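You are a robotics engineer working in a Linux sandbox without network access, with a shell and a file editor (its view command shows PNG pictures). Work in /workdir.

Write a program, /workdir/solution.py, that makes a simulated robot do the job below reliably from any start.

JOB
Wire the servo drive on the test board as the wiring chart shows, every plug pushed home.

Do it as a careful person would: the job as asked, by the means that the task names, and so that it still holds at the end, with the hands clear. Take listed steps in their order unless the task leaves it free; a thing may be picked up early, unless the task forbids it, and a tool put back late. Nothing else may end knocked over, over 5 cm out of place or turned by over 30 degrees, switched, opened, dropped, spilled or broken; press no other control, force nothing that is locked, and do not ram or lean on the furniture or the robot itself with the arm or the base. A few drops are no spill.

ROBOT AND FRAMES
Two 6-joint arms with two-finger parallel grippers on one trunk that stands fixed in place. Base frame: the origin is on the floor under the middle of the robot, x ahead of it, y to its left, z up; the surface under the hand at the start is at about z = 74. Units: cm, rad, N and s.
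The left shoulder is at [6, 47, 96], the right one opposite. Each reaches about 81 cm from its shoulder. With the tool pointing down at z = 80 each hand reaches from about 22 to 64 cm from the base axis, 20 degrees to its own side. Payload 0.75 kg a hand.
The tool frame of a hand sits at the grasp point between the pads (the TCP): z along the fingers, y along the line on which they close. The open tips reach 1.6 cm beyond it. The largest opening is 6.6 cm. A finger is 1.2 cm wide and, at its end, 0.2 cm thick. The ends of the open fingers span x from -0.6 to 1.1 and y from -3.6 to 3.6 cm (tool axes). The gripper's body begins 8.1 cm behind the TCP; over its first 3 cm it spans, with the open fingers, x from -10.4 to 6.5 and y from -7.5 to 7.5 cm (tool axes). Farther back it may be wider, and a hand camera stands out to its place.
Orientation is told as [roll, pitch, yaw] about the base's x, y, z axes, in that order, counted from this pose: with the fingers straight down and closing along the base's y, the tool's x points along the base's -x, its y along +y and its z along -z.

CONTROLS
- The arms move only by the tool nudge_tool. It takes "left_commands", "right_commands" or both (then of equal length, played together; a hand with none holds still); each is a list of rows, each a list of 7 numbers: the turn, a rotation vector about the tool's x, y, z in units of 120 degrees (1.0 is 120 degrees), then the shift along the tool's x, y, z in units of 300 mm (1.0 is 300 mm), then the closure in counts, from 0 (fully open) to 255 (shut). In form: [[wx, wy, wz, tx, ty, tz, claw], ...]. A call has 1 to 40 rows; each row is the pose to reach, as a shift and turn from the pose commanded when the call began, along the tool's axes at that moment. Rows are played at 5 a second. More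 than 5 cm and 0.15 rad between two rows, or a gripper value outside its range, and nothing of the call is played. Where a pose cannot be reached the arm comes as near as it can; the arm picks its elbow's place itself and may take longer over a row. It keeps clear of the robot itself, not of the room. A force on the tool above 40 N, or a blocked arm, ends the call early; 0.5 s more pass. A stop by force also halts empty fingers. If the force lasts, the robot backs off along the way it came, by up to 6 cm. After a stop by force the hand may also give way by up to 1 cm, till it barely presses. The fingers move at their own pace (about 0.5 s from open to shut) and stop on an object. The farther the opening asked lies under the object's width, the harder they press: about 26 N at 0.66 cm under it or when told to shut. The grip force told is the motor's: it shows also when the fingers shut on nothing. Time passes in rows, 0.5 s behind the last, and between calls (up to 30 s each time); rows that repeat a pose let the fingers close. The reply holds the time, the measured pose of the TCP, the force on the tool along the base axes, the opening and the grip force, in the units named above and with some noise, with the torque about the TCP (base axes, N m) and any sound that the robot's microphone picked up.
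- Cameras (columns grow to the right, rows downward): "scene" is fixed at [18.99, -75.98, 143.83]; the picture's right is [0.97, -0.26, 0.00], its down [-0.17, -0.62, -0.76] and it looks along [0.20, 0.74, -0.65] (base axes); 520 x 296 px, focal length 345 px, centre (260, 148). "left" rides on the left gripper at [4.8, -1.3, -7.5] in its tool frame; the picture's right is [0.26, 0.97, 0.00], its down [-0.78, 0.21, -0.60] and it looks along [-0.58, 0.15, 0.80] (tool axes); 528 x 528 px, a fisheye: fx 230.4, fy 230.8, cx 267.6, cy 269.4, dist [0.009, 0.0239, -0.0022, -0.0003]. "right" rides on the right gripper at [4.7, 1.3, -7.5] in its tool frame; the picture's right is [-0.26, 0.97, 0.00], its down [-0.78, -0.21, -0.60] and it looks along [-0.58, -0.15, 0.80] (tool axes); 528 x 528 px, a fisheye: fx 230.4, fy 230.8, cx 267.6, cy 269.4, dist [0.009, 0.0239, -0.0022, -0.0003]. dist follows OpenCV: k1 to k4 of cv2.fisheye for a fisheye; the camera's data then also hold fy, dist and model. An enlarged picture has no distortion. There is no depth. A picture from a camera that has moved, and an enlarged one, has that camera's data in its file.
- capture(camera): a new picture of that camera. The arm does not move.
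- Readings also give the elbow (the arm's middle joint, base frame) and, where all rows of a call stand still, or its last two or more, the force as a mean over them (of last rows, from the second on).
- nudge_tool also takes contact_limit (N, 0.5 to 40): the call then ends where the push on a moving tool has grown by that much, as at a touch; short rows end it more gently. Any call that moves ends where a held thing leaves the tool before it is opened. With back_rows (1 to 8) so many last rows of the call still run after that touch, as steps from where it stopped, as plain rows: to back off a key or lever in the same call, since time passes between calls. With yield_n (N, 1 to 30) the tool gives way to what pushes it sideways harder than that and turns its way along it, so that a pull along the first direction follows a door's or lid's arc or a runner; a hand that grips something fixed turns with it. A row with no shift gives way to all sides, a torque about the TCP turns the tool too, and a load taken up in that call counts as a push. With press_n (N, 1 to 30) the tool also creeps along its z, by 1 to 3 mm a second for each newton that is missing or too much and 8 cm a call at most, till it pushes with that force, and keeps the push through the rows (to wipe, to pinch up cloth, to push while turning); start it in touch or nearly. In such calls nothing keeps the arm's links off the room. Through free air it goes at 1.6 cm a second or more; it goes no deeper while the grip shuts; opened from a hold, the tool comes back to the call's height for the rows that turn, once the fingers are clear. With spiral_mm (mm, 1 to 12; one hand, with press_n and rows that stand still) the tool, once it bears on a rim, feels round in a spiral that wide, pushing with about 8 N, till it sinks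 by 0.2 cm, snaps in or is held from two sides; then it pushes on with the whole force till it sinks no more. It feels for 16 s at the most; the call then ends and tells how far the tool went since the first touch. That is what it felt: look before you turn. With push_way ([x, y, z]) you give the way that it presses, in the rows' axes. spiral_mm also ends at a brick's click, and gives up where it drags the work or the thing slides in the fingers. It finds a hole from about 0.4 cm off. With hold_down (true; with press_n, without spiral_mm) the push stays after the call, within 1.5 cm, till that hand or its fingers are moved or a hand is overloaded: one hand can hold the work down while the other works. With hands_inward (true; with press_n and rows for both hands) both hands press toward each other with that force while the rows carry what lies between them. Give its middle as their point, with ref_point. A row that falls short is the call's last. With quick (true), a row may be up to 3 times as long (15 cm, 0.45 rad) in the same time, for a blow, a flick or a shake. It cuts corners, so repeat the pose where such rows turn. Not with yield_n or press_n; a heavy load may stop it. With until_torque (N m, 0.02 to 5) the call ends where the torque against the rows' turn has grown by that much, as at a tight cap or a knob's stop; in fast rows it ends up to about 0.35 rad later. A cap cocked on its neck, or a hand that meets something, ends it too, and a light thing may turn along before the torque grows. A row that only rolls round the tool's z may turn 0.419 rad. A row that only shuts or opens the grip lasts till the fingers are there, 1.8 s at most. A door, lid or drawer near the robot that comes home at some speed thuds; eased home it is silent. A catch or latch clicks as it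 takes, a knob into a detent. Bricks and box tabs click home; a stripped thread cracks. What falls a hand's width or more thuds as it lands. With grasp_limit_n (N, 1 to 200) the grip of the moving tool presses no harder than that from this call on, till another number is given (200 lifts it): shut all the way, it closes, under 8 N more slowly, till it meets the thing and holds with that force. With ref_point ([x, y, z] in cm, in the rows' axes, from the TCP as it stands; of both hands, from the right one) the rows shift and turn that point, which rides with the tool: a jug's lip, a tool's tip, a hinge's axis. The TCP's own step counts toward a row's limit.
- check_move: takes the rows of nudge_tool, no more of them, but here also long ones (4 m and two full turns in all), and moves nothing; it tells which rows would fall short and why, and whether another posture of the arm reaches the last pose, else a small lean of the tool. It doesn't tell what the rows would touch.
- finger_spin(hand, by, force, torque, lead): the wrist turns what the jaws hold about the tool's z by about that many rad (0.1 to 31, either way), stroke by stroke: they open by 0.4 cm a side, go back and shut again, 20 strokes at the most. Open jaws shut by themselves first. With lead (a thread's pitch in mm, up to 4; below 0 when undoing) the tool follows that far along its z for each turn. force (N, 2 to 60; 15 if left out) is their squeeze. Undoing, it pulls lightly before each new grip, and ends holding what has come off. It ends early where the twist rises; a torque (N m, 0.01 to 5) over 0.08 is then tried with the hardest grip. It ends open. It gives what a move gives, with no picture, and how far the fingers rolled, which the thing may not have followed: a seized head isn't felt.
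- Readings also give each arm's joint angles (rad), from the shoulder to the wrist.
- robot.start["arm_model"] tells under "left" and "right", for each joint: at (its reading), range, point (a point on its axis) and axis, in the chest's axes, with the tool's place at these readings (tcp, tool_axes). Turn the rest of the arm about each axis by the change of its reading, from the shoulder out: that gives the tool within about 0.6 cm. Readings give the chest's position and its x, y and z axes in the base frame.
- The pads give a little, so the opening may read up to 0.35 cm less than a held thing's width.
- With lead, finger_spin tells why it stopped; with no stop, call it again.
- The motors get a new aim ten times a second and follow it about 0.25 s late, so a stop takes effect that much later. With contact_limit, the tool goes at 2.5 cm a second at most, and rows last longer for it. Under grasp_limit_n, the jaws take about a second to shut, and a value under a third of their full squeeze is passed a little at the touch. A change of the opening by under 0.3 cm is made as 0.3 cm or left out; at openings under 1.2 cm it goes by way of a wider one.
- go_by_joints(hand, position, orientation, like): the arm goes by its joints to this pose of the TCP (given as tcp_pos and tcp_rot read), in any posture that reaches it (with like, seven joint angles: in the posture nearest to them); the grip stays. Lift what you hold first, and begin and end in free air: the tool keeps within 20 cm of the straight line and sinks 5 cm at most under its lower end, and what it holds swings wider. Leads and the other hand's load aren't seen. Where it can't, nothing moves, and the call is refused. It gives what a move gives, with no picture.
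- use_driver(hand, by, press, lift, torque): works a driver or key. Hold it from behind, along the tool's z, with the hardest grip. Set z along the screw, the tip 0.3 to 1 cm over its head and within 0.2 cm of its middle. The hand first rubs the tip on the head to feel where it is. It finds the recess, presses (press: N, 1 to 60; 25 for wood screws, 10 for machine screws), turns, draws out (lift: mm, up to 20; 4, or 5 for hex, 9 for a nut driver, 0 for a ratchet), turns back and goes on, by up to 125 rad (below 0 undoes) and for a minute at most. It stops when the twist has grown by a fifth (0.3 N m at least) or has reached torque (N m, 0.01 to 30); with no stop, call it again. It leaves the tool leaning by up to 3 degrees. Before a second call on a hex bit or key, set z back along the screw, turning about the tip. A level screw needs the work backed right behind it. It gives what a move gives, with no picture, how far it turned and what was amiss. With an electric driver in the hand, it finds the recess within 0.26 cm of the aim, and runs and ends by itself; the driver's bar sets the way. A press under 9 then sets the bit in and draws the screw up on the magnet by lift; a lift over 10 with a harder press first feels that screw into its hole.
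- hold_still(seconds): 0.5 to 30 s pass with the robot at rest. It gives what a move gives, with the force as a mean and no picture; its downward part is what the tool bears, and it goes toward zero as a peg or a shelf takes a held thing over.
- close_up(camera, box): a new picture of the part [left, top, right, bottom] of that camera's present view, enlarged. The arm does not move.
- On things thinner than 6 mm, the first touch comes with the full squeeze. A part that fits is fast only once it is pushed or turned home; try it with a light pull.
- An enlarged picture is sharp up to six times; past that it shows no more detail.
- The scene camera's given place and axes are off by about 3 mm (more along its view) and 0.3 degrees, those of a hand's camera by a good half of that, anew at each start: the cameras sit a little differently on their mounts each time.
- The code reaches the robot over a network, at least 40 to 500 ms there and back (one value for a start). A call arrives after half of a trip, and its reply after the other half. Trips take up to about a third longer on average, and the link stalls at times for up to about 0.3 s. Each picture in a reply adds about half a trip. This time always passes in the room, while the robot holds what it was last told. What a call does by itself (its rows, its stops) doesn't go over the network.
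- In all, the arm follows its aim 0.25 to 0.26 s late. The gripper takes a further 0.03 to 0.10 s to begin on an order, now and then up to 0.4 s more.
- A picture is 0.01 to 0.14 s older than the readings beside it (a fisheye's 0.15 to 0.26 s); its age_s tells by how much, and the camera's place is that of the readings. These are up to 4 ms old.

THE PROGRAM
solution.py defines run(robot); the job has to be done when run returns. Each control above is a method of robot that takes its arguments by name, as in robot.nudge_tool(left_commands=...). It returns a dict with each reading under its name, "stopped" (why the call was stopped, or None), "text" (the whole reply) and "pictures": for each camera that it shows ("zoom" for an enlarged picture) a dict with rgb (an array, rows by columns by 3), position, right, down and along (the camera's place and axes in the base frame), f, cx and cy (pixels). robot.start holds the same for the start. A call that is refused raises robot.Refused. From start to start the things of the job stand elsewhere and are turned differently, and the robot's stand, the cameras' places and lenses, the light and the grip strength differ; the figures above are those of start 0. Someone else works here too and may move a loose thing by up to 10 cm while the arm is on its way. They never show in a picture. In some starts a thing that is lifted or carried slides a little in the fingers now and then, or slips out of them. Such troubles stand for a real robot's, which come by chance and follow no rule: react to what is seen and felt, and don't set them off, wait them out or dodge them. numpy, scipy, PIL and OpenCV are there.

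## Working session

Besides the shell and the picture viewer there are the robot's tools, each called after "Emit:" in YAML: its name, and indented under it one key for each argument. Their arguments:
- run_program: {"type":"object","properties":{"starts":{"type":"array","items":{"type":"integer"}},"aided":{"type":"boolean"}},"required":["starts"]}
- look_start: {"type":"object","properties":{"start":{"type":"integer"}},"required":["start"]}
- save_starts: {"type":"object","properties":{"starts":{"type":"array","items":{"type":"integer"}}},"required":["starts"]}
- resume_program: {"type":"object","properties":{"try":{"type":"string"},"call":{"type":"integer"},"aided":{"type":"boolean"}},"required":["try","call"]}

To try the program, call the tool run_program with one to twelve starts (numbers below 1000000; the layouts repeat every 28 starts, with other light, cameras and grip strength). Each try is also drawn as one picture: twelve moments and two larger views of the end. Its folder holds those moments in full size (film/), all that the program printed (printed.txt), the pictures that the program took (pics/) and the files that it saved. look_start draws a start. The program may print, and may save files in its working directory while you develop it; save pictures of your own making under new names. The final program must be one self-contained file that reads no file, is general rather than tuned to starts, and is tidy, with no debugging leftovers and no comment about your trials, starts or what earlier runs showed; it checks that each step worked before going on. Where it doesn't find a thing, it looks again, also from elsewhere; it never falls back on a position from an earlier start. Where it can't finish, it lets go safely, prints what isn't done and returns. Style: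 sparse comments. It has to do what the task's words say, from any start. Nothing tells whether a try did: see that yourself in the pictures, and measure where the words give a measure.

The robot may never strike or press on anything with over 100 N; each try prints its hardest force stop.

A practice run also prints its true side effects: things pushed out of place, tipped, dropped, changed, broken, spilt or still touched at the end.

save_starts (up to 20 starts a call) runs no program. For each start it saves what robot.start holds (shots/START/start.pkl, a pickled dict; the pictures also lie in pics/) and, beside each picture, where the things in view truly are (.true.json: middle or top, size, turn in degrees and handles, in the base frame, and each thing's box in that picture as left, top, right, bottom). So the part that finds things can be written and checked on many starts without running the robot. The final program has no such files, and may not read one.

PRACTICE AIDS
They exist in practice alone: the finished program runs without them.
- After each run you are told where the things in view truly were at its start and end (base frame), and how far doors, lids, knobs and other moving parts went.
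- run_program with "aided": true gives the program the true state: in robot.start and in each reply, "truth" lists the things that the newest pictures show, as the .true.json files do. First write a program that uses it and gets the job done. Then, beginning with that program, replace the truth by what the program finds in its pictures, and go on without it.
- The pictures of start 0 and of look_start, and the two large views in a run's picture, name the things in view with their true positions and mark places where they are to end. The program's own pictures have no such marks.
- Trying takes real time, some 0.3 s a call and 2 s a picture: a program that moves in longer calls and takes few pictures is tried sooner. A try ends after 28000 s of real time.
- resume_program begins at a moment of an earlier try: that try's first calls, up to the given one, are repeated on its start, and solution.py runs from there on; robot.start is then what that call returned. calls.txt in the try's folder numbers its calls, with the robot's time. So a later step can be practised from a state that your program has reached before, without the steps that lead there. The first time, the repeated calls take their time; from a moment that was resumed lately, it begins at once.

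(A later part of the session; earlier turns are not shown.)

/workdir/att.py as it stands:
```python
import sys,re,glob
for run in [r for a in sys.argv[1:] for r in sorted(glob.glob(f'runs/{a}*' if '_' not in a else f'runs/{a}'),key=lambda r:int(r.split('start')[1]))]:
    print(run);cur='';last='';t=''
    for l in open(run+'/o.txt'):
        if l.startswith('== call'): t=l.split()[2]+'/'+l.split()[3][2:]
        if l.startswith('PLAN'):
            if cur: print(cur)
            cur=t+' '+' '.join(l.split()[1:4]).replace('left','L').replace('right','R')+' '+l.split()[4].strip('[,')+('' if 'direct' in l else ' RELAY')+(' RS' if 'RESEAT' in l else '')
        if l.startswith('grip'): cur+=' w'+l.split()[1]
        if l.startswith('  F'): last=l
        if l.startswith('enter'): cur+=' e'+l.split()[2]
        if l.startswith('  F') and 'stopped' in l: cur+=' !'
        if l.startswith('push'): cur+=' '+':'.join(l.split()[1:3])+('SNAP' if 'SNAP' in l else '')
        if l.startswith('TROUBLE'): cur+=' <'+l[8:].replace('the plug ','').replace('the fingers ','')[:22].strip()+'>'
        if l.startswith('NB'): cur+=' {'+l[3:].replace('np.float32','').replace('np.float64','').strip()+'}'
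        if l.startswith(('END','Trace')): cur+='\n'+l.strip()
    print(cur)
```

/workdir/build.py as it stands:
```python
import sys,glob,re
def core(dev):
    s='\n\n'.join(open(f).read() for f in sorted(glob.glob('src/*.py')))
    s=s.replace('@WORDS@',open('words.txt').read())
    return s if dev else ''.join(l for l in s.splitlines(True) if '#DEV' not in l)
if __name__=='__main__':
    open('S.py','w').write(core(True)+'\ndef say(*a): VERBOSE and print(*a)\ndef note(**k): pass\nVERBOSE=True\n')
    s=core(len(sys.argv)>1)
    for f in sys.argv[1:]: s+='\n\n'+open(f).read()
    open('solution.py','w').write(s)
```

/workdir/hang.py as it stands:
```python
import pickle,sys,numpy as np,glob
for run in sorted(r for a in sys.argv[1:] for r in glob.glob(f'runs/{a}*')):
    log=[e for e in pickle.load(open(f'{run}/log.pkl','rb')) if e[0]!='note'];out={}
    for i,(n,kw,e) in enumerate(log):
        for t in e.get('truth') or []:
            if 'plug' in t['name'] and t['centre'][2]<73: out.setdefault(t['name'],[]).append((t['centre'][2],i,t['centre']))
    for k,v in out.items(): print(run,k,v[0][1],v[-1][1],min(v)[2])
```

```bash
cd /workdir && cat src/b_arm.py; cat at2.sh; python3 build.py devlog.py; ls -la solution.py
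```

```text
# ---------------------------------------------------------------- arms

ROW_SHIFT, ROW_TURN = 4.6, 0.14
JOINT_LOW = np.array([-2.9, -1.7, 0.42, -2.9, 0.09, -2.95])
JOINT_HIGH = np.array([2.9, 1.19, 2.95, 2.9, 2.12, 2.95])
STIFFNESS = np.array([100.0, 250.0, 270.0, 100.0, 230.0, 16.0])
OPEN = 6.6


class Trouble(Exception):
    """A step did not work and has to be tried anew."""


class Entangled(Trouble):
    """Another lead is in the way."""


def claw_for(opening):
    return float(np.clip(255 * (1 - opening / OPEN), 0, 255))


def blend(A, B, share):
    return frame(turn(share * turn_of(B[:3, :3] @ A[:3, :3].T)) @ A[:3, :3], A[:3, 3] + share * (B[:3, 3] - A[:3, 3]))


def raised(T, height):
    return shifted(T, EZ * max(height - T[2, 3], 0))


def heading(T):
    """The yaw of a tool pose."""
    return np.arctan2(-T[0, 1], T[1, 1])


def line(A, B, shift, angle):
    step = step_between(A, B)
    n = int(max(1, np.ceil(np.linalg.norm(step[:3]) / shift), np.ceil(np.linalg.norm(step[3:]) / angle)))
    return [blend(A, B, k / n) for k in range(1, n + 1)]


class Arm:
    """Moves one arm in the board frame, leading each joint by the lag that its friction causes."""

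    def __init__(self, robot, hand, calibration):
        self.robot, self.hand, self.cal, self.side = robot, hand, calibration, SIDE[hand]
        self.partner = None
        self.lose_aim(robot.start)
        self.claw = 0.0
        self.way = np.ones(6)
        self.gains = np.ones(3)
        self.last = None
        self.stopped, self.snapped, self.popped = None, False, False
        self.off, self.drag = np.zeros(3), np.zeros(3)
        view, tool = View(robot.start["pictures"][hand], hand, None), read_pose(robot.start, hand)
        shift = seat_shift(view, tool)
        self.mount = None if shift is None else inverse(tool) @ stepped(view.read, np.r_[shift, 0, 0, 0])
        if shift is not None:
            calibration.set_seat(hand, shift)

    def lose_aim(self, reply):
        """After a stop the commanded pose is only roughly known, till the next jump."""
        self.reply, self.aim, self.aim_known = reply, read_pose(reply, self.hand), False
        self.goal = self.farthest = self.joints()

    def take(self, reply):
        self.reply = reply
        self.snapped |= "snap" in reply["text"]
        self.popped |= " pop" in reply["text"]
        self.stopped = reply["stopped"] or ("a row fell short" if "out of reach" in reply["text"] else None)
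        if self.stopped:
            self.lose_aim(reply)
            self.partner.lose_aim(reply)
        return self.stopped

    def joints(self):
        rough, fine = read_joints(self.reply, self.hand), joints_for(self.hand, read_pose(self.reply, self.hand))
        return fine if fine is not None and np.abs(fine - rough).max() < 0.02 else rough

    def pose(self):
        return self.cal.true(self.hand, self.joints(), read_pose(self.reply, self.hand))

    def width(self):
        return self.reply[self.hand + "_gripper_width"]

    def force(self):
        return self.cal.board()[:3, :3].T @ np.array(self.reply[self.hand + "_ft_force"])

    def reaches(self, T, spare=0.0):
        q = self.cal.joints(self.hand, T)
        return q is not None and (q > JOINT_LOW + spare).all() and (q < JOINT_HIGH - spare).all()

    def shoulder(self):
        return apply(inverse(self.cal.board()), SHOULDER * [1, self.side, 1])

    def extension(self, T):
        """The distance from shoulder to wrist."""
        return np.linalg.norm(apply(T, WRIST) - self.shoulder())

    def drawn_in(self, T):
        """T, shifted toward the shoulder if it lies at the end of the arm's reach."""
        way = unit((self.shoulder() - apply(T, WRIST)) * [1, 1, 0])
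        return shifted(T, 1.1 * way * max(self.extension(T) - 58, 0))

    def near(self, P):
        """A quick test that rules out what is far beyond this arm's reach."""
        return np.linalg.norm((P[:3, 3] - self.shoulder())[:2]) < 75

    def lag(self, q, way):
        """How far each joint stops from its command after moving up (way 1) or down (way -1)."""
        shoulder, _, wrist, _ = links(self.hand, q)
        lifting = 0.0009 * np.linalg.norm((wrist - shoulder)[:2])
        return np.where(way > 0, [-0.003, 0.003, -0.003, -0.002, -0.003, -0.002],
                        [0.003, lifting, 0.013, 0.004, 0.004, 0.002])

    def play(self, aims, **options):
        """Plays commanded poses of the base frame; returns why the robot stopped early, if it did."""
        poses, last = [], self.aim
        for aim in aims:
            poses += line(last, aim, ROW_SHIFT, ROW_TURN)
            last = aim
        for k in range(0, len(poses), 40):
            steps = [step_between(self.aim, T) for T in poses[k:k + 40]]
            rows = [[*map(float, s[3:] / (2 * np.pi / 3)), *map(float, s[:3] / 30), self.claw] for s in steps]
            if self.take(self.robot.nudge_tool(**{self.hand + "_commands": rows}, **options)):
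                return self.stopped
            self.aim = poses[k:k + 40][-1]
        return None

    def command(self, T):
        q = self.cal.joints(self.hand, T)
        if q is None:
            raise Trouble("a pose is out of reach")
        ahead = (q - self.farthest) * self.way
        self.way = np.where(ahead < -0.005, -self.way, self.way)
        self.farthest = np.where((ahead > 0) | (ahead < -0.005), q, self.farthest)
        self.goal = q
        return q - self.lag(q, self.way)

    def move(self, *poses, shift=2.6, angle=0.11, settle=1, **options):
        path, last = [], self.cal.true(self.hand, self.goal, forward(self.hand, self.goal))
        for T in poses:
            path += line(last, T, shift, angle)
            last = T
        return self.play([forward(self.hand, self.command(T)) for T in path + [last] * settle], **options)

    def run_up(self, *poses):
        """Repeats a short way till it ends on the spot; notes the offset that this takes, and the joints' drag."""
        for _ in range(4):
            self.move(*(shifted(T, self.off) for T in poses), shift=0.7)
            self.tell()  #DEV
            miss = (self.pose() - poses[-1])[:3, 3]
            if np.abs(miss[1:]).max() < 0.08 and abs(miss[0]) < 0.12:
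                break
            self.off = np.clip(self.off - miss * (1 if np.abs(miss).max() > 0.15 else 0.5), -1, [0.25, 1, 1])
        self.drag = self.force()

    def push(self):
        """The force with which the tool pushes after a run-up."""
        return self.drag - self.force()

    def bear(self, T, point, force):
        """After a run-up, holds the tool at T while it pushes on that point with that force."""
        q, tip = self.cal.joints(self.hand, shifted(T, self.off)), apply(inverse(T), point)
        if q is None:
            raise Trouble("a pose is out of reach")
        self.goal = self.farthest = q
        _, J = slopes(lambda angles: apply(forward(self.hand, angles), tip) / 100, q)
        bend = J.T @ self.cal.board()[:3, :3] @ force / STIFFNESS
        return self.play([forward(self.hand, q - self.lag(q, self.way) + bend)] * 2)

    def route(self, A, B):
        """Poses from A to B with the wrist on a straight line, turning the way that the joints allow; or None."""
        wrists = [apply(T, WRIST) for T in (A, B)]
        short = wrap(heading(B) - heading(A))
        for swing in (short, short - 2 * np.pi * np.sign(short)):
            unturned = frame(turn(-EZ * swing) @ B[:3, :3], B[:3, 3])
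            tilt = np.linalg.norm(step_between(A, unturned)[3:])
            n = int(max(2, abs(swing) / 0.1, tilt / 0.1, np.linalg.norm(wrists[1] - wrists[0]) / 2.5))
            path = []
            for share in np.arange(n + 1) / n:
                R = turn(EZ * swing * share) @ blend(A, unturned, share)[:3, :3]
                path.append(frame(R, wrists[0] + share * (wrists[1] - wrists[0]) - R @ WRIST))
            joints = [self.cal.joints(self.hand, T) for T in path]
            if all(q is not None for q in joints) and np.abs(np.diff(joints, axis=0)).max() < 1:
                return path[1:]
        return None

    def travel(self, T, height, **options):
        """Goes to T by way of that height, and with the fingers upright if the wrist would flip otherwise."""
        self.regain_aim()
        A, B = raised(self.pose(), height), raised(T, height)
        upright = [raised(tool_pose(apply(P, WRIST) + WRIST, heading(P)), height) for P in (A, B)]
        for stops in ([A, B], [A, *upright, B]):
            legs = [self.route(*leg) for leg in zip(stops, stops[1:])]
            if all(legs):
                if self.move(A, *sum(legs, []), T, shift=3.5, angle=0.13, **options):
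                    raise Entangled(self.stopped)
                return
        raise Trouble("no way to the next pose")

    def jump(self, T):
        """Goes by joints to a pose in free air, which also makes the commanded pose known."""
        q = self.cal.joints(self.hand, T)
        if q is None:
            raise Trouble("a pose is out of reach")
        aim = forward(self.hand, q)
        if not self.take(self.robot.go_by_joints(
                hand=self.hand, position=aim[:3, 3].tolist(), like=np.insert(q, 2, 0.0).tolist(),
                orientation=Rotation.from_matrix(aim[:3, :3] @ DOWN).as_euler("xyz").tolist())):
            self.aim, self.aim_known = aim, True
            self.goal = self.farthest = self.joints()

    def regain_aim(self):
        if not self.aim_known:
            self.jump(shifted(self.pose(), EZ))

    def grip(self, opening, **options):
        self.claw = claw_for(opening)
        return self.play([self.aim] * 2, **options)

    def look(self, centre=None, half=60):
        """A new picture, or an enlarged one of the square around that pixel."""
        if centre is None:
            picture = self.robot.capture(camera=self.hand)["pictures"][self.hand]
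        else:
            u, v = (int(c) for c in np.clip(centre, half, 528 - half))
            box = [u - half, v - half, u + half, v + half]
            picture = self.robot.close_up(camera=self.hand, box=box)["pictures"]["zoom"]
        view = View(picture, self.hand, self.joints(), self.width())
        view.T = self.cal.camera(view)
        view.seat = inverse(self.pose()) @ view.T
        gains = table_gains(view) if centre is None else None
        self.gains = self.gains if gains is None else gains
        view.maps = colour_maps(view.rgb, self.gains)
        self.last = view if centre is None else self.last
        return view

    def zoom(self, wide, point, half):
        """An enlarged picture round a point, placed like the wide one that was just taken."""
        view = self.look(wide.project(point), half)
        view.T = wide.T @ inverse(wide.read) @ view.read
        return view
# attempts that were not plain successes
python3 att.py "$@" | sed 's/ {beside [a-z]* [0-9]*}//g' | grep -vE "^[0-9/]+ [a-z]+ [-0-9.]+ [LR] [0-9.]+( \{room\})? w[0-9.]+( \{draw [-0-9 ]*\})? e[0-9.]+ [0-9]+:[0-9.]+SNAP$" | cut -c1-150
-rw-r--r-- 1 agent agent 95523 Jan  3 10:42 solution.py
```

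Emit:
run_program:
  starts: [18,20,0,1,2,3,4,5,6,7,46,48]
  aided: true

```text
start 18: the program ran to its end; ended at 1005 s after 640 calls; force stops 0; side effects: none; picture: runs/027_start18/film.png
truly, at the start (base frame, cm): black lead middle [39.3, -5.3, 74.3]; black plug middle [36.6, 13.8, 74.8], turned 11.0 degrees; black plug middle [40.8, -24.5, 74.7], turned -176.0 degrees; yellow lead middle [29.6, -13.9, 74.3]; yellow plug middle [28.1, 5.4, 74.7], turned 4.0 degrees; yellow plug middle [31.1, -33.1, 74.7], turned -176.0 degrees; blue lead middle [37.4, 4.8, 74.3]; blue plug middle [39.7, 24.1, 74.8], turned -7.0 degrees; blue plug middle [34.6, -14.3, 74.8], turned 171.0 degrees; green lead middle [29.3, -24.4, 74.6]; green plug middle [37.3, -6.8, 74.9], turned -33.0 degrees; green plug middle [25.6, -43.4, 74.8], turned 177.0 degrees; red lead middle [25.0, -1.0, 74.3]; red plug middle [24.9, 25.1, 74.8], turned 0.0 degrees; red plug middle [24.8, -27.2, 74.8], turned 180.0 degrees
truly, at the end (base frame, cm): black lead middle [36.2, 10.9, 76.1]; black plug middle [45.8, 19.5, 78.2], turned -90.0 degrees; black plug middle [45.8, 2.8, 78.2], turned -90.0 degrees; yellow lead middle [36.1, 6.2, 76.4]; yellow plug middle [45.8, 14.5, 78.2], turned -90.0 degrees; yellow plug middle [45.8, -1.8, 78.2], turned -90.0 degrees; blue lead middle [35.6, -20.7, 76.2]; blue plug middle [45.8, -15.6, 78.2], turned -90.0 degrees; blue plug middle [45.8, -25.5, 78.2], turned -90.0 degrees; green lead middle [37.1, -22.6, 75.9]; green plug middle [45.8, -11.0, 78.2], turned -91.0 degrees; green plug middle [45.8, -33.5, 78.1], turned -91.0 degrees; red lead middle [35.5, -24.2, 76.4]; red plug middle [45.8, -6.4, 78.2], turned -91.0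 degrees; red plug middle [45.8, -42.0, 78.2], turned -90.0 degrees; wiring chart middle [69.0, -9.3, 87.3], turned -90.0 degrees

start 20: the program ran to its end; ended at 792 s after 551 calls; force stops 1, the hardest at 40 N; side effects: none; picture: runs/027_start20/film.png
truly, at the start (base frame, cm): black lead middle [41.1, -5.7, 74.3]; black plug middle [41.4, 13.6, 74.7], turned -1.0 degrees; black plug middle [40.7, -25.0, 74.7], turned 179.0 degrees; yellow lead middle [38.4, -18.5, 74.3]; yellow plug middle [39.1, 0.7, 74.7], turned -2.0 degrees; yellow plug middle [37.5, -37.8, 74.7], turned 178.0 degrees; blue lead middle [35.8, 0.7, 74.4]; blue plug middle [31.9, 19.7, 74.8], turned 11.0 degrees; blue plug middle [39.4, -18.3, 74.8], turned -170.0 degrees; green lead middle [28.9, -10.9, 74.4]; green plug middle [25.4, 8.4, 74.8], turned 13.0 degrees; green plug middle [30.6, -30.4, 74.8], turned -177.0 degrees; red lead middle [29.5, 5.0, 74.3]; red plug middle [26.3, 31.0, 74.8], turned 7.0 degrees; red plug middle [32.5, -21.0, 74.8], turned -173.0 degrees; wiring chart middle [70.3, -5.9, 87.3], turned -90.0 degrees
truly, at the end (base frame, cm): black lead middle [36.2, 16.0, 76.1]; black plug middle [45.8, 24.5, 78.2], turned -90.0 degrees; black plug middle [45.8, 7.8, 78.2], turned -90.0 degrees; yellow lead middle [36.1, 11.3, 76.2]; yellow plug middle [45.8, 19.5, 78.2], turned -90.0 degrees; yellow plug middle [45.8, 3.2, 78.1], turned -90.0 degrees; blue lead middle [35.6, -15.8, 76.1]; blue plug middle [45.8, -10.6, 78.2], turned -91.0 degrees; blue plug middle [45.8, -20.5, 78.2], turned -90.0 degrees; green lead middle [36.8, -17.3, 76.9]; green plug middle [45.8, -6.0, 78.2], turned -90.0 degrees; green plug middle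 [45.8, -28.5, 78.2], turned -90.0 degrees; red lead middle [35.6, -19.2, 76.3]; red plug middle [45.8, -1.4, 78.2], turned -91.0 degrees; red plug middle [45.8, -37.0, 78.2], turned -90.0 degrees

start 0: the program ran to its end; ended at 774 s after 471 calls; force stops 0; side effects: none; picture: runs/027_start0/film.png
truly, at the start (base frame, cm): black lead middle [46.7, -7.6, 74.3]; black plug middle [45.5, 11.6, 74.7], turned 3.0 degrees; black plug middle [47.8, -26.9, 74.7], turned -177.0 degrees; yellow lead middle [39.9, -17.6, 74.3]; yellow plug middle [39.5, 1.7, 74.7], turned 1.0 degrees; yellow plug middle [40.0, -36.9, 74.7], turned -179.0 degrees; blue lead middle [35.7, -4.4, 74.4]; blue plug middle [35.0, 14.7, 74.8], turned 7.0 degrees; blue plug middle [31.0, -22.8, 74.8], turned 156.0 degrees; green lead middle [33.9, -15.6, 74.4]; green plug middle [35.5, 3.9, 74.8], turned -5.0 degrees; green plug middle [32.0, -35.1, 74.8], turned 175.0 degrees; red lead middle [30.6, 0.2, 74.3]; red plug middle [32.4, 26.3, 74.8], turned -4.0 degrees; red plug middle [28.5, -25.9, 74.8], turned 177.0 degrees; wiring chart middle [75.0, -1.7, 87.3], turned -89.0 degrees
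truly, at the end (base frame, cm): black lead middle [41.2, 11.0, 76.1]; black plug middle [50.8, 19.5, 78.2], turned -90.0 degrees; black plug middle [50.8, 2.8, 78.2], turned -90.0 degrees; yellow lead middle [41.1, 6.2, 76.3]; yellow plug middle [50.8, 14.5, 78.2], turned -90.0 degrees; yellow plug middle [50.8, -1.8, 78.1], turned -90.0 degrees; blue lead middle [40.6, -20.6, 76.2]; blue plug middle [50.8, -15.6, 78.3], turned -91.0 degrees; blue plug middle [50.8, -25.5, 78.2], turned -90.0 degrees; green lead middle [41.8, -22.3, 76.9]; green plug middle [50.8, -11.0, 78.2], turned -90.0 degrees; green plug middle [50.8, -33.5, 78.2], turned -90.0 degrees; red lead middle [40.6, -24.1, 76.4]; red plug middle [50.8, -6.4, 78.2], turned -91.0 degrees; red plug middle [50.8, -42.0, 78.2], turned -91.0 degrees

start 1: the program ran to its end; ended at 991 s after 709 calls; force stops 0; side effects: none; picture: runs/027_start1/film.png
truly, at the start (base frame, cm): black lead middle [44.8, 6.4, 74.3]; black plug middle [42.8, 25.6, 74.7], turned 6.0 degrees; black plug middle [46.7, -12.8, 74.7], turned -174.0 degrees; yellow lead middle [36.1, -6.5, 74.3]; yellow plug middle [32.2, 12.4, 74.7], turned 12.0 degrees; yellow plug middle [40.0, -25.4, 74.7], turned -166.0 degrees; blue lead middle [39.4, 16.8, 74.4]; blue plug middle [39.0, 36.1, 74.8], turned -1.0 degrees; blue plug middle [40.2, -2.6, 74.8], turned -174.0 degrees; green lead middle [40.9, 2.9, 74.5]; green plug middle [36.2, 21.7, 74.8], turned 5.0 degrees; green plug middle [50.0, -14.2, 74.9], turned -146.0 degrees; red lead middle [28.4, 11.2, 74.3]; red plug middle [28.9, 37.4, 74.8], turned -1.0 degrees; red plug middle [27.6, -14.9, 74.8], turned 179.0 degrees
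truly, at the end (base frame, cm): black lead middle [41.1, 21.0, 76.4]; black plug middle [50.8, 29.5, 78.2], turned -90.0 degrees; black plug middle [50.8, 12.8, 78.2], turned -89.0 degrees; yellow lead middle [41.2, 15.4, 76.2]; yellow plug middle [50.8, 24.4, 78.2], turned -87.0 degrees; yellow plug middle [50.8, 8.2, 78.2], turned -91.0 degrees; blue lead middle [41.4, -13.9, 76.4]; blue plug middle [50.8, -5.7, 78.2], turned -88.0 degrees; blue plug middle [50.7, -15.6, 78.2], turned -88.0 degrees; green lead middle [42.8, -13.6, 76.4]; green plug middle [50.8, -1.0, 78.2], turned -91.0 degrees; green plug middle [50.8, -23.5, 78.2], turned -90.0 degrees; red lead middle [43.4, -12.1, 76.1]; red plug middle [50.8, 3.6, 78.2], turned -90.0 degrees; red plug middle [50.8, -32.0, 78.2], turned -91.0 degrees

start 2: the program ran to its end; ended at 878 s after 604 calls; force stops 1, the hardest at 40 N; side effects: none; picture: runs/027_start2/film.png
truly, at the start (base frame, cm): black lead middle [34.9, -0.9, 74.3]; black plug middle [36.9, 18.3, 74.7], turned -6.0 degrees; black plug middle [32.7, -20.1, 74.7], turned 174.0 degrees; yellow lead middle [34.9, -10.1, 74.4]; yellow plug middle [35.0, 9.2, 74.7], turned -2.0 degrees; yellow plug middle [34.8, -29.4, 74.7], turned 180.0 degrees; blue lead middle [33.1, 12.3, 74.4]; blue plug middle [33.1, 31.6, 74.8], turned 0.0 degrees; blue plug middle [32.9, -7.1, 74.8], turned 180.0 degrees; green lead middle [28.2, -9.6, 74.4]; green plug middle [30.7, 9.8, 74.8], turned -8.0 degrees; green plug middle [25.4, -29.0, 74.8], turned 172.0 degrees; red lead middle [26.0, 4.0, 74.3]; red plug middle [27.1, 30.1, 74.8], turned -3.0 degrees; red plug middle [24.5, -22.1, 74.8], turned 177.0 degrees;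 wiring chart middle [69.4, -3.9, 87.3], turned -89.0 degrees
truly, at the end (base frame, cm): black lead middle [36.2, 16.1, 76.2]; black plug middle [45.8, 24.5, 78.2], turned -90.0 degrees; black plug middle [45.8, 7.8, 78.3], turned -90.0 degrees; yellow lead middle [36.1, 11.3, 76.2]; yellow plug middle [45.8, 19.5, 78.1], turned -91.0 degrees; yellow plug middle [45.8, 3.2, 78.1], turned -90.0 degrees; blue lead middle [35.6, -15.8, 76.1]; blue plug middle [45.8, -10.6, 78.2], turned -90.0 degrees; blue plug middle [45.8, -20.5, 78.2], turned -90.0 degrees; green lead middle [36.9, -17.3, 76.8]; green plug middle [45.8, -6.0, 78.2], turned -91.0 degrees; green plug middle [45.8, -28.5, 78.2], turned -90.0 degrees; red lead middle [35.5, -19.1, 76.5]; red plug middle [45.8, -1.3, 78.3], turned -90.0 degrees; red plug middle [45.8, -37.0, 78.2], turned -91.0 degrees

start 3: the program ran to its end; ended at 603 s after 424 calls; force stops 0; side effects: none; picture: runs/027_start3/film.png
truly, at the start (base frame, cm): black lead middle [40.3, 9.7, 74.3]; black plug middle [38.7, 28.9, 74.7], turned 4.0 degrees; black plug middle [41.7, -9.6, 74.7], turned -175.0 degrees; yellow lead middle [32.9, -6.3, 74.3]; yellow plug middle [29.7, 12.8, 74.7], turned 9.0 degrees; yellow plug middle [36.0, -25.3, 74.7], turned -171.0 degrees; blue lead middle [39.9, -6.3, 74.4]; blue plug middle [37.7, 12.9, 74.8], turned 6.0 degrees; blue plug middle [41.8, -25.6, 74.8], turned -174.0 degrees; green lead middle [31.0, -13.6, 74.4]; green plug middle [28.7, 5.8, 74.8], turned 6.0 degrees; green plug middle [33.1, -33.1, 74.8], turned -174.0 degrees; red lead middle [26.8, 2.2, 74.3]; red plug middle [28.6, 28.2, 74.8], turned -4.0 degrees; red plug middle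 [24.8, -23.9, 74.8], turned 176.0 degrees; wiring chart middle [68.7, -4.0, 87.3], turned -88.0 degrees
truly, at the end (base frame, cm): black lead middle [36.2, 15.9, 76.1]; black plug middle [45.8, 24.5, 78.2], turned -90.0 degrees; black plug middle [45.7, 7.7, 78.1], turned -88.0 degrees; yellow lead middle [36.1, 11.2, 76.3]; yellow plug middle [45.8, 19.5, 78.2], turned -90.0 degrees; yellow plug middle [45.8, 3.2, 78.2], turned -89.0 degrees; blue lead middle [35.6, -15.8, 76.2]; blue plug middle [45.8, -10.6, 78.2], turned -90.0 degrees; blue plug middle [45.8, -20.5, 78.2], turned -90.0 degrees; green lead middle [36.8, -17.3, 76.9]; green plug middle [45.8, -6.0, 78.2], turned -90.0 degrees; green plug middle [45.8, -28.5, 78.2], turned -90.0 degrees; red lead middle [35.5, -19.2, 76.4]; red plug middle [45.8, -1.4, 78.2], turned -91.0 degrees; red plug middle [45.8, -37.0, 78.2], turned -90.0 degrees

start 4: the program ran to its end; ended at 1057 s after 672 calls; force stops 0; side effects: none; picture: runs/027_start4/film.png
truly, at the start (base frame, cm): black lead middle [44.3, 8.4, 74.4]; black plug middle [43.4, 27.7, 74.7], turned 4.0 degrees; black plug middle [43.0, -10.8, 74.8], turned 170.0 degrees; yellow lead middle [45.1, -10.2, 74.3]; yellow plug middle [41.3, 8.7, 74.7], turned 16.0 degrees; yellow plug middle [47.4, -29.4, 74.7], turned -173.0 degrees; blue lead middle [43.2, 16.0, 74.5]; blue plug middle [38.8, 34.8, 74.8], turned 10.0 degrees; blue plug middle [47.3, -2.9, 74.8], turned -174.0 degrees; green lead middle [35.1, -0.4, 74.4]; green plug middle [34.6, 19.1, 74.8], turned -1.0 degrees; green plug middle [36.6, -20.0, 74.8], turned -176.0 degrees; red lead middle [32.2, 12.3, 74.3]; red plug middle [32.3, 38.5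, 74.8], turned 0.0 degrees; red plug middle [31.8, -13.8, 74.8], turned 179.0 degrees
truly, at the end (base frame, cm): black lead middle [41.2, 26.1, 76.1]; black plug middle [50.8, 34.5, 78.2], turned -90.0 degrees; black plug middle [50.8, 17.8, 78.2], turned -90.0 degrees; yellow lead middle [41.1, 20.7, 76.3]; yellow plug middle [50.7, 29.6, 78.2], turned -92.0 degrees; yellow plug middle [50.8, 13.2, 78.2], turned -90.0 degrees; blue lead middle [41.1, -6.5, 76.0]; blue plug middle [50.8, -0.6, 78.2], turned -91.0 degrees; blue plug middle [50.8, -10.5, 78.2], turned -90.0 degrees; green lead middle [41.9, -7.3, 76.6]; green plug middle [50.8, 4.0, 78.3], turned -89.0 degrees; green plug middle [50.8, -18.5, 78.2], turned -90.0 degrees; red lead middle [40.5, -9.0, 76.0]; red plug middle [50.8, 8.6, 78.2], turned -89.0 degrees; red plug middle [50.8, -27.0, 78.2], turned -90.0 degrees; wiring chart middle [74.4, 5.8, 87.3], turned -91.0 degrees

start 5: the program ran to its end; ended at 729 s after 493 calls; force stops 1, the hardest at 40 N; side effects: none; picture: runs/027_start5/film.png
truly, at the start (base frame, cm): black lead middle [47.4, 7.5, 74.3]; black plug middle [48.7, 26.8, 74.7], turned -4.0 degrees; black plug middle [45.5, -11.7, 74.7], turned 174.0 degrees; yellow lead middle [48.0, -5.9, 74.3]; yellow plug middle [50.7, 13.2, 74.7], turned -14.0 degrees; yellow plug middle [46.9, -25.2, 74.7], turned 178.0 degrees; blue lead middle [37.9, 14.1, 74.4]; blue plug middle [37.7, 33.4, 74.8], turned 0.0 degrees; blue plug middle [40.7, -4.9, 74.8], turned -163.0 degrees; green lead middle [29.4, -5.3, 74.4]; green plug middle [27.9, 14.2, 74.8], turned 4.0 degrees; green plug middle [30.7, -24.8, 74.8], turned -176.0 degrees; red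 lead middle [35.3, 5.2, 74.3]; red plug middle [33.1, 31.3, 74.8], turned 5.0 degrees; red plug middle [37.3, -20.9, 74.8], turned -175.0 degrees
truly, at the end (base frame, cm): black lead middle [41.1, 21.4, 76.2]; black plug middle [50.8, 29.5, 78.2], turned -90.0 degrees; black plug middle [50.8, 12.8, 78.2], turned -90.0 degrees; yellow lead middle [41.2, 16.0, 76.0]; yellow plug middle [50.8, 24.5, 78.2], turned -90.0 degrees; yellow plug middle [50.8, 8.2, 78.1], turned -90.0 degrees; blue lead middle [40.6, -10.6, 76.2]; blue plug middle [50.8, -5.6, 78.2], turned -91.0 degrees; blue plug middle [50.8, -15.5, 78.2], turned -90.0 degrees; green lead middle [41.8, -12.2, 76.8]; green plug middle [50.8, -1.0, 78.2], turned -91.0 degrees; green plug middle [50.8, -23.5, 78.2], turned -90.0 degrees; red lead middle [40.5, -14.2, 76.3]; red plug middle [50.8, 3.6, 78.2], turned -90.0 degrees; red plug middle [50.8, -32.0, 78.2], turned -90.0 degrees

start 6: the program ran to its end; ended at 1046 s after 628 calls; force stops 1, the hardest at 40 N; side effects: none; picture: runs/027_start6/film.png
truly, at the start (base frame, cm): black lead middle [42.4, 5.3, 74.4]; black plug middle [43.9, 24.6, 74.7], turned -5.0 degrees; black plug middle [39.6, -13.7, 74.8], turned 165.0 degrees; yellow lead middle [38.0, -18.2, 74.3]; yellow plug middle [38.4, 1.1, 74.7], turned -1.0 degrees; yellow plug middle [37.4, -37.4, 74.7], turned 179.0 degrees; blue lead middle [40.7, -1.3, 74.3]; blue plug middle [38.0, 17.8, 74.8], turned 7.0 degrees; blue plug middle [43.0, -20.5, 74.8], turned -178.0 degrees; green lead middle [30.6, -21.2, 74.4]; green plug middle [29.5, -1.6, 74.8], turned 3.0 degrees; green plug middle [31.3, -40.8, 74.8], turned -177.0 degrees;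 red lead middle [31.0, -1.3, 74.3]; red plug middle [28.2, 24.7, 74.8], turned 6.0 degrees; red plug middle [33.5, -27.3, 74.8], turned -174.0 degrees; wiring chart middle [68.7, -7.0, 87.3], turned -89.0 degrees
truly, at the end (base frame, cm): black lead middle [36.2, 11.0, 76.4]; black plug middle [45.8, 19.5, 78.2], turned -90.0 degrees; black plug middle [45.7, 2.8, 78.3], turned -89.0 degrees; yellow lead middle [36.2, 6.4, 76.1]; yellow plug middle [45.8, 14.5, 78.2], turned -90.0 degrees; yellow plug middle [45.8, -1.8, 78.2], turned -90.0 degrees; blue lead middle [35.8, -19.8, 76.1]; blue plug middle [45.8, -15.6, 78.2], turned -90.0 degrees; blue plug middle [45.8, -25.5, 78.2], turned -90.0 degrees; green lead middle [36.8, -22.2, 76.7]; green plug middle [45.8, -11.0, 78.2], turned -90.0 degrees; green plug middle [45.8, -33.5, 78.2], turned -91.0 degrees; red lead middle [35.5, -24.2, 76.3]; red plug middle [45.8, -6.4, 78.2], turned -90.0 degrees; red plug middle [45.8, -42.0, 78.2], turned -91.0 degrees; wiring chart middle [68.7, -7.0, 87.3], turned -89.0 degrees

start 7: the program ran to its end; ended at 889 s after 530 calls; force stops 2, the hardest at 40 N; side effects: none; picture: runs/027_start7/film.png
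truly, at the start (base frame, cm): black lead middle [37.2, 3.2, 74.5]; black plug middle [39.0, 22.3, 74.7], turned 1.0 degrees; black plug middle [33.9, -15.7, 74.7], turned 173.0 degrees; yellow lead middle [35.7, 2.2, 74.4]; yellow plug middle [30.1, 20.7, 74.7], turned 11.0 degrees; yellow plug middle [41.1, -16.2, 74.7], turned -166.0 degrees; blue lead middle [34.3, 11.5, 74.4]; blue plug middle [35.0, 30.8, 74.8], turned -2.0 degrees; blue plug middle [33.5, -7.8, 74.8], turned -177.0 degrees; green lead middle [30.0, -14.0, 74.4]; green plug middle [30.4, 5.5, 74.8], turned -2.0 degrees; green plug middle [29.4, -33.6, 74.8], turned 178.0 degrees; red lead middle [25.8, 11.0, 74.3]; red plug middle [25.9, 37.1, 74.8], turned -1.0 degrees; red plug middle [25.3, -15.2, 74.8], turned 179.0 degrees
truly, at the end (base frame, cm): black lead middle [38.1, 24.3, 76.0]; black plug middle [45.8, 29.5, 78.2], turned -90.0 degrees; black plug middle [45.8, 12.8, 78.1], turned -91.0 degrees; yellow lead middle [36.2, 16.2, 76.1]; yellow plug middle [45.8, 24.5, 78.2], turned -90.0 degrees; yellow plug middle [45.8, 8.2, 78.2], turned -90.0 degrees; blue lead middle [35.6, -10.7, 76.2]; blue plug middle [45.8, -5.6, 78.2], turned -91.0 degrees; blue plug middle [45.8, -15.5, 78.1], turned -90.0 degrees; green lead middle [37.0, -12.3, 76.3]; green plug middle [45.8, -1.0, 78.2], turned -90.0 degrees; green plug middle [45.8, -23.5, 78.2], turned -91.0 degrees; red lead middle [35.6, -14.2, 76.0]; red plug middle [45.8, 3.6, 78.2], turned -89.0 degrees; red plug middle [45.8, -32.0, 78.2], turned -90.0 degrees; wiring chart middle [69.2, 6.2, 87.3], turned -88.0 degrees

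start 46: the program ran to its end; ended at 1239 s after 789 calls; force stops 2, the hardest at 40 N; side effects: none; picture: runs/027_start46/film.png
truly, at the start (base frame, cm): black lead middle [39.4, -5.3, 74.3]; black plug middle [36.6, 13.8, 74.8], turned 11.0 degrees; black plug middle [40.8, -24.5, 74.7], turned -176.0 degrees; yellow lead middle [29.6, -13.9, 74.3]; yellow plug middle [28.1, 5.4, 74.7], turned 4.0 degrees; yellow plug middle [31.1, -33.1, 74.7], turned -176.0 degrees; blue lead middle [37.4, 4.9, 74.3]; blue plug middle [39.7, 24.1, 74.8], turned -7.0 degrees; blue plug middle [34.6, -14.3, 74.8], turned 171.0 degrees; green lead middle [29.3, -24.4, 74.6]; green plug middle [37.3, -6.8, 74.9], turned -33.0 degrees; green plug middle [25.6, -43.4, 74.8], turned 177.0 degrees; red lead middle [25.0, -1.0, 74.3]; red plug middle [24.9, 25.1, 74.8], turned 0.0 degrees; red plug middle [24.8, -27.2, 74.8], turned 180.0 degrees; wiring chart middle [69.0, -9.2, 87.3], turned -90.0 degrees
truly, at the end (base frame, cm): black lead middle [36.2, 11.0, 76.0]; black plug middle [45.8, 19.5, 78.2], turned -90.0 degrees; black plug middle [45.8, 2.8, 78.2], turned -90.0 degrees; yellow lead middle [36.8, 8.3, 76.4]; yellow plug middle [45.8, 14.5, 78.2], turned -90.0 degrees; yellow plug middle [45.8, -1.8, 78.1], turned -89.0 degrees; blue lead middle [35.6, -20.6, 76.2]; blue plug middle [45.8, -15.6, 78.2], turned -91.0 degrees; blue plug middle [45.8, -25.5, 78.2], turned -90.0 degrees; green lead middle [37.0, -22.3, 76.3]; green plug middle [45.8, -11.0, 78.2], turned -90.0 degrees; green plug middle [45.8, -33.5, 78.2], turned -90.0 degrees; red lead middle [35.7, -24.2, 75.8]; red plug middle [45.8, -6.4, 78.2], turned -90.0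 degrees; red plug middle [45.8, -42.0, 78.2], turned -90.0 degrees; wiring chart middle [69.0, -9.2, 87.3], turned -90.0 degrees

start 48: the program ran to its end; ended at 741 s after 502 calls; force stops 1, the hardest at 40 N; side effects: none; picture: runs/027_start48/film.png
truly, at the start (base frame, cm): black lead middle [41.1, -5.7, 74.3]; black plug middle [41.4, 13.6, 74.7], turned -1.0 degrees; black plug middle [40.7, -25.0, 74.7], turned 179.0 degrees; yellow lead middle [38.4, -18.5, 74.3]; yellow plug middle [39.1, 0.7, 74.7], turned -2.0 degrees; yellow plug middle [37.5, -37.8, 74.7], turned 178.0 degrees; blue lead middle [35.8, 0.7, 74.4]; blue plug middle [31.9, 19.7, 74.8], turned 11.0 degrees; blue plug middle [39.4, -18.3, 74.8], turned -170.0 degrees; green lead middle [28.9, -10.9, 74.4]; green plug middle [25.4, 8.4, 74.8], turned 13.0 degrees; green plug middle [30.6, -30.4, 74.8], turned -177.0 degrees; red lead middle [29.5, 5.0, 74.3]; red plug middle [26.3, 31.0, 74.8], turned 7.0 degrees; red plug middle [32.5, -21.0, 74.8], turned -173.0 degrees; wiring chart middle [70.3, -5.9, 87.3], turned -90.0 degrees
truly, at the end (base frame, cm): black lead middle [36.2, 15.9, 76.1]; black plug middle [45.8, 24.5, 78.2], turned -90.0 degrees; black plug middle [45.8, 7.8, 78.2], turned -90.0 degrees; yellow lead middle [36.1, 11.2, 76.4]; yellow plug middle [45.8, 19.5, 78.2], turned -90.0 degrees; yellow plug middle [45.8, 3.2, 78.2], turned -90.0 degrees; blue lead middle [35.6, -16.1, 76.1]; blue plug middle [45.8, -10.6, 78.2], turned -91.0 degrees; blue plug middle [45.8, -20.5, 78.2], turned -90.0 degrees; green lead middle [36.8, -17.3, 76.9]; green plug middle [45.8, -6.0, 78.3], turned -89.0 degrees; green plug middle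 [45.8, -28.5, 78.2], turned -90.0 degrees; red lead middle [35.5, -19.2, 76.3]; red plug middle [45.8, -1.4, 78.2], turned -90.0 degrees; red plug middle [45.8, -37.0, 78.2], turned -91.0 degrees
```

```bash
cd /workdir && grep -l Traceback runs/027*/o.txt; sh at2.sh 027; python3 hang.py 027; python3 dp.py 027; cat runs/027*/printed.txt | head
```

```text
runs/027_start0
97/177 yellow 20.87 R 0.5 RELAY w1.48
END t=774 calls 471
runs/027_start1
96/150 red 0.0 L 0.72 w1.43 <another lead has come>
133/199 red 0.0 L TOW w0.28
187/279 yellow 4.6 L TOW w0.22
207/309 yellow 4.6 L 0.5 w1.48 e0.35 18:0.89SNAP {search [(0.53)]}
243/358 blue -19.12 L 0.6 RELAY <another lead lies over> {search [(0.53)]}
270/398 blue -19.12 L TOW w0.45
370/540 green -27.09 R 0.6 <another lead lies over>
395/575 green -27.09 R TOW w0.2
415/605 black 25.87 L 0.5 w2.07 <another lead has come>
452/652 black 25.87 L TOW w0.22
508/729 black 9.2 L 0.5 w2.07 <another lead has come>
543/771 black 9.2 L TOW w0.22
END t=991 calls 709
runs/027_start2
27/54 yellow 20.87 L 0.5 <another lead lies over>
50/89 yellow 20.87 L TOW w0.22
181/279 yellow 4.6 L 0.5 <another lead lies over>
204/312 yellow 4.6 R TOW w0.26
224/343 yellow 4.6 L 0.5 <another lead lies over>
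249/381 yellow 4.6 R TOW w1.19
353/534 blue -9.2 R 0.5 w1.46 e0.5 ! 24:0.92
392/584 blue -9.2 R 0.6 RS w1.46 12:0.93SNAP
END t=877 calls 604
runs/027_start3
END t=603 calls 424
runs/027_start4
27/56 blue -19.12 L 0.5 RELAY w1.44
88/151 black 9.2 L 0.5 {room} <another lead lies over>
117/198 black 9.2 L TOW w0.27
209/336 yellow 4.6 L 0.5 w1.48 e-0.2 e0.41 15:0.82SNAP
255/406 blue -19.12 R 0.5 <another lead lies over>
278/440 blue -19.12 L TOW w1.44
462/723 red -35.53 R 0.5 <another lead lies over>
481/754 red -35.53 R TOW w0.3
497/783 red -35.53 R 0.5 <another lead lies over> {swap 0.0}
518/821 red 0.0 L 0.5 <another lead lies over>
537/854 red 0.0 L TOW w0.27
584/934 red -35.53 R TOW w0.27
END t=1057 calls 672
runs/027_start5
99/162 yellow 20.87 L TOW w0.3
119/194 yellow 20.87 L 0.5 w1.5 e-0.06 e0.33 21:0.97SNAP
290/445 green -27.09 R 0.5 w1.48 {draw -38 0} e0.33 24:0.93SNAP {search [(1.0)]}
411/626 red 0.0 L 0.5 w1.45 e0.35 ! 37:1.1SNAP
END t=729 calls 493
runs/027_start6
61/116 yellow 20.87 R 0.5 RELAY <another lead lies over>
84/156 yellow 20.87 R TOW w0.23
104/191 yellow 20.87 L 0.4 w1.52 <another lead has come>
215/376 red -35.53 R 0.6 w1.49 <another lead has come> {swap 20.87}
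252/434 yellow 20.87 L TOW w1.49
435/738 red -35.53 R TOW w1.45
496/840 black 9.2 R 0.3 RELAY w2.08
END t=1046 calls 628
runs/027_start7
98/175 black 9.2 L 0.5 <another lead lies over>
198/346 red 0.0 L 0.5 w1.48 e0.44 21:1.09SNAP {search [(0.51)]}
236/411 black 9.2 L TOW w0.23
260/457 black 9.2 L 0.5 w2.11 e0.32 ! 24:1.03
297/518 black 9.2 L 0.5 RS w2.11 0:1.06SNAP
351/605 yellow 4.6 L 0.5 w1.49 e0.31 15:0.79SNAP {search []}
386/663 blue -19.12 L TOW w0.27
END t=889 calls 530
runs/027_start18
130/219 green -4.6 R 0.5 {room} w1.46 e-0.01 e-0.0 e0.04 e0.02 e0.31 24:1.13SNAP
289/458 blue -19.12 R 0.5 <another lead lies over>
314/498 blue -19.12 R TOW w0.31
334/530 blue -19.12 R 0.5 <another lead lies over> {swap -19.12}
359/570 blue -19.12 R TOW w0.25
379/602 blue -19.12 R 0.5 <another lead lies over> {swap -19.12}
404/642 blue -19.12 R TOW w0.23
545/866 red 0.0 R 0.3 RELAY w1.46
END t=1005 calls 640
runs/027_start20
139/212 yellow 20.87 R 0.6 RELAY w1.48
309/446 green -4.6 R 0.5 w1.45 e0.43 21:0.98SNAP {search [(0.83)]}
348/499 red -35.53 R 0.5 <another lead lies over> {search [(0.64)]}
371/535 red -35.53 R TOW w0.2
423/620 red 0.0 L 0.15 RELAY w1.45 <another lead has come>
456/667 red 0.0 R TOW w0.2
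END t=792 calls 551
runs/027_start46
97/167 yellow 20.87 L 0.5 w1.49 e0.31 27:2.52
137/224 yellow 20.87 L 0.6 RS
177/284 green -4.6 R 0.5 w1.46 e0.32 ! 27:0.95
216/339 green -4.6 R 0.5 RS w1.44 15:1.05SNAP
231/358 yellow 20.87 L 0.72 <another lead lies over>
257/398 yellow 20.87 L TOW w0.21
315/486 yellow 4.6 R 0.72 <another lead lies over>
338/523 yellow 4.6 L TOW w0.22
358/555 yellow 4.6 L 0.72 <another lead lies over>
381/589 yellow 4.6 L TOW w0.26
401/621 yellow 4.6 L 0.72 <another lead lies over>
461/717 red 0.0 R 0.3 RELAY w1.46
486/756 red 0.0 R 0.5 w1.46 e0.38 18:0.99SNAP {search [(0.52)]}
525/818 blue -19.12 R 0.5 <another lead lies over> {search [(0.56)]}
552/862 blue -19.12 R TOW w0.22
652/1018 yellow 4.6 L TOW w0.29
670/1051 yellow 4.6 L 0.72 <another lead lies over>
689/1085 yellow 4.6 L TOW w0.22
705/1115 yellow 4.6 L 0.72 {room} w1.49 e0.36 ! 27:0.81SNAP
END t=1238 calls 789
runs/027_start48
289/434 green -4.6 L 0.15 RELAY w1.45
314/470 green -4.6 R 0.4 w1.45 e0.47 21:1.05SNAP {search [(0.69)]}
351/521 red -35.53 R 0.5 <another lead lies over> {search [(0.71)]}
374/559 red -35.53 R TOW w0.2
END t=741 calls 502
-0.1 3 push after [18.  18.5 19.  19.  19. ] before [-0.4, -0.3, -0.2]
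[(-0.1, 'blac', 'F18', 19.0, False), (-0.1, 'yell', 'F24', 19.0, False), (-0.1, 'blac', 'F18', 18.0, False)]
0.0 117 push after [ 0. 13. 17. 20. 27.] before [-0.5, -0.4, -0.3, -0.2, -0.1]
green [0.11 0.11 0.16 0.16 0.16 0.17 0.17 0.17 0.18 0.18 0.18 0.18 0.19 0.19
 0.19 0.2  0.2  0.21 0.22 0.23 0.23 0.23 0.23 0.23] [ 0.14 -1.11] 0.024
blue [-0.04  0.02  0.06  0.07  0.08  0.08  0.08  0.09  0.09  0.1   0.11  0.11
  0.11  0.11  0.12  0.12  0.12  0.12  0.14  0.15  0.16  0.16  0.17  0.18] [ 0.06 -2.19] 0.035
red [0.05 0.07 0.09 0.09 0.09 0.11 0.11 0.12 0.12 0.12 0.12 0.13 0.13 0.17
 0.17 0.18 0.18 0.19 0.2 ] [ 0.09 -1.63] 0.03
yellow [-0.28 -0.26 -0.24 -0.24 -0.24 -0.23 -0.2  -0.2  -0.19 -0.17 -0.08 -0.05
 -0.03 -0.02 -0.02 -0.01  0.    0.04  0.07  0.07  0.07  0.09  0.11  0.11
  0.11  0.15  0.15  0.15  0.17] [ 0.07 -3.26] 0.054
black [0.11 0.14 0.14 0.15 0.15 0.16 0.18 0.18 0.2  0.2  0.21 0.23 0.23 0.23
 0.24 0.24 0.24 0.25 0.25 0.25 0.27 0.27 0.28 0.31] [ 0.15 -1.13] 0.048
```

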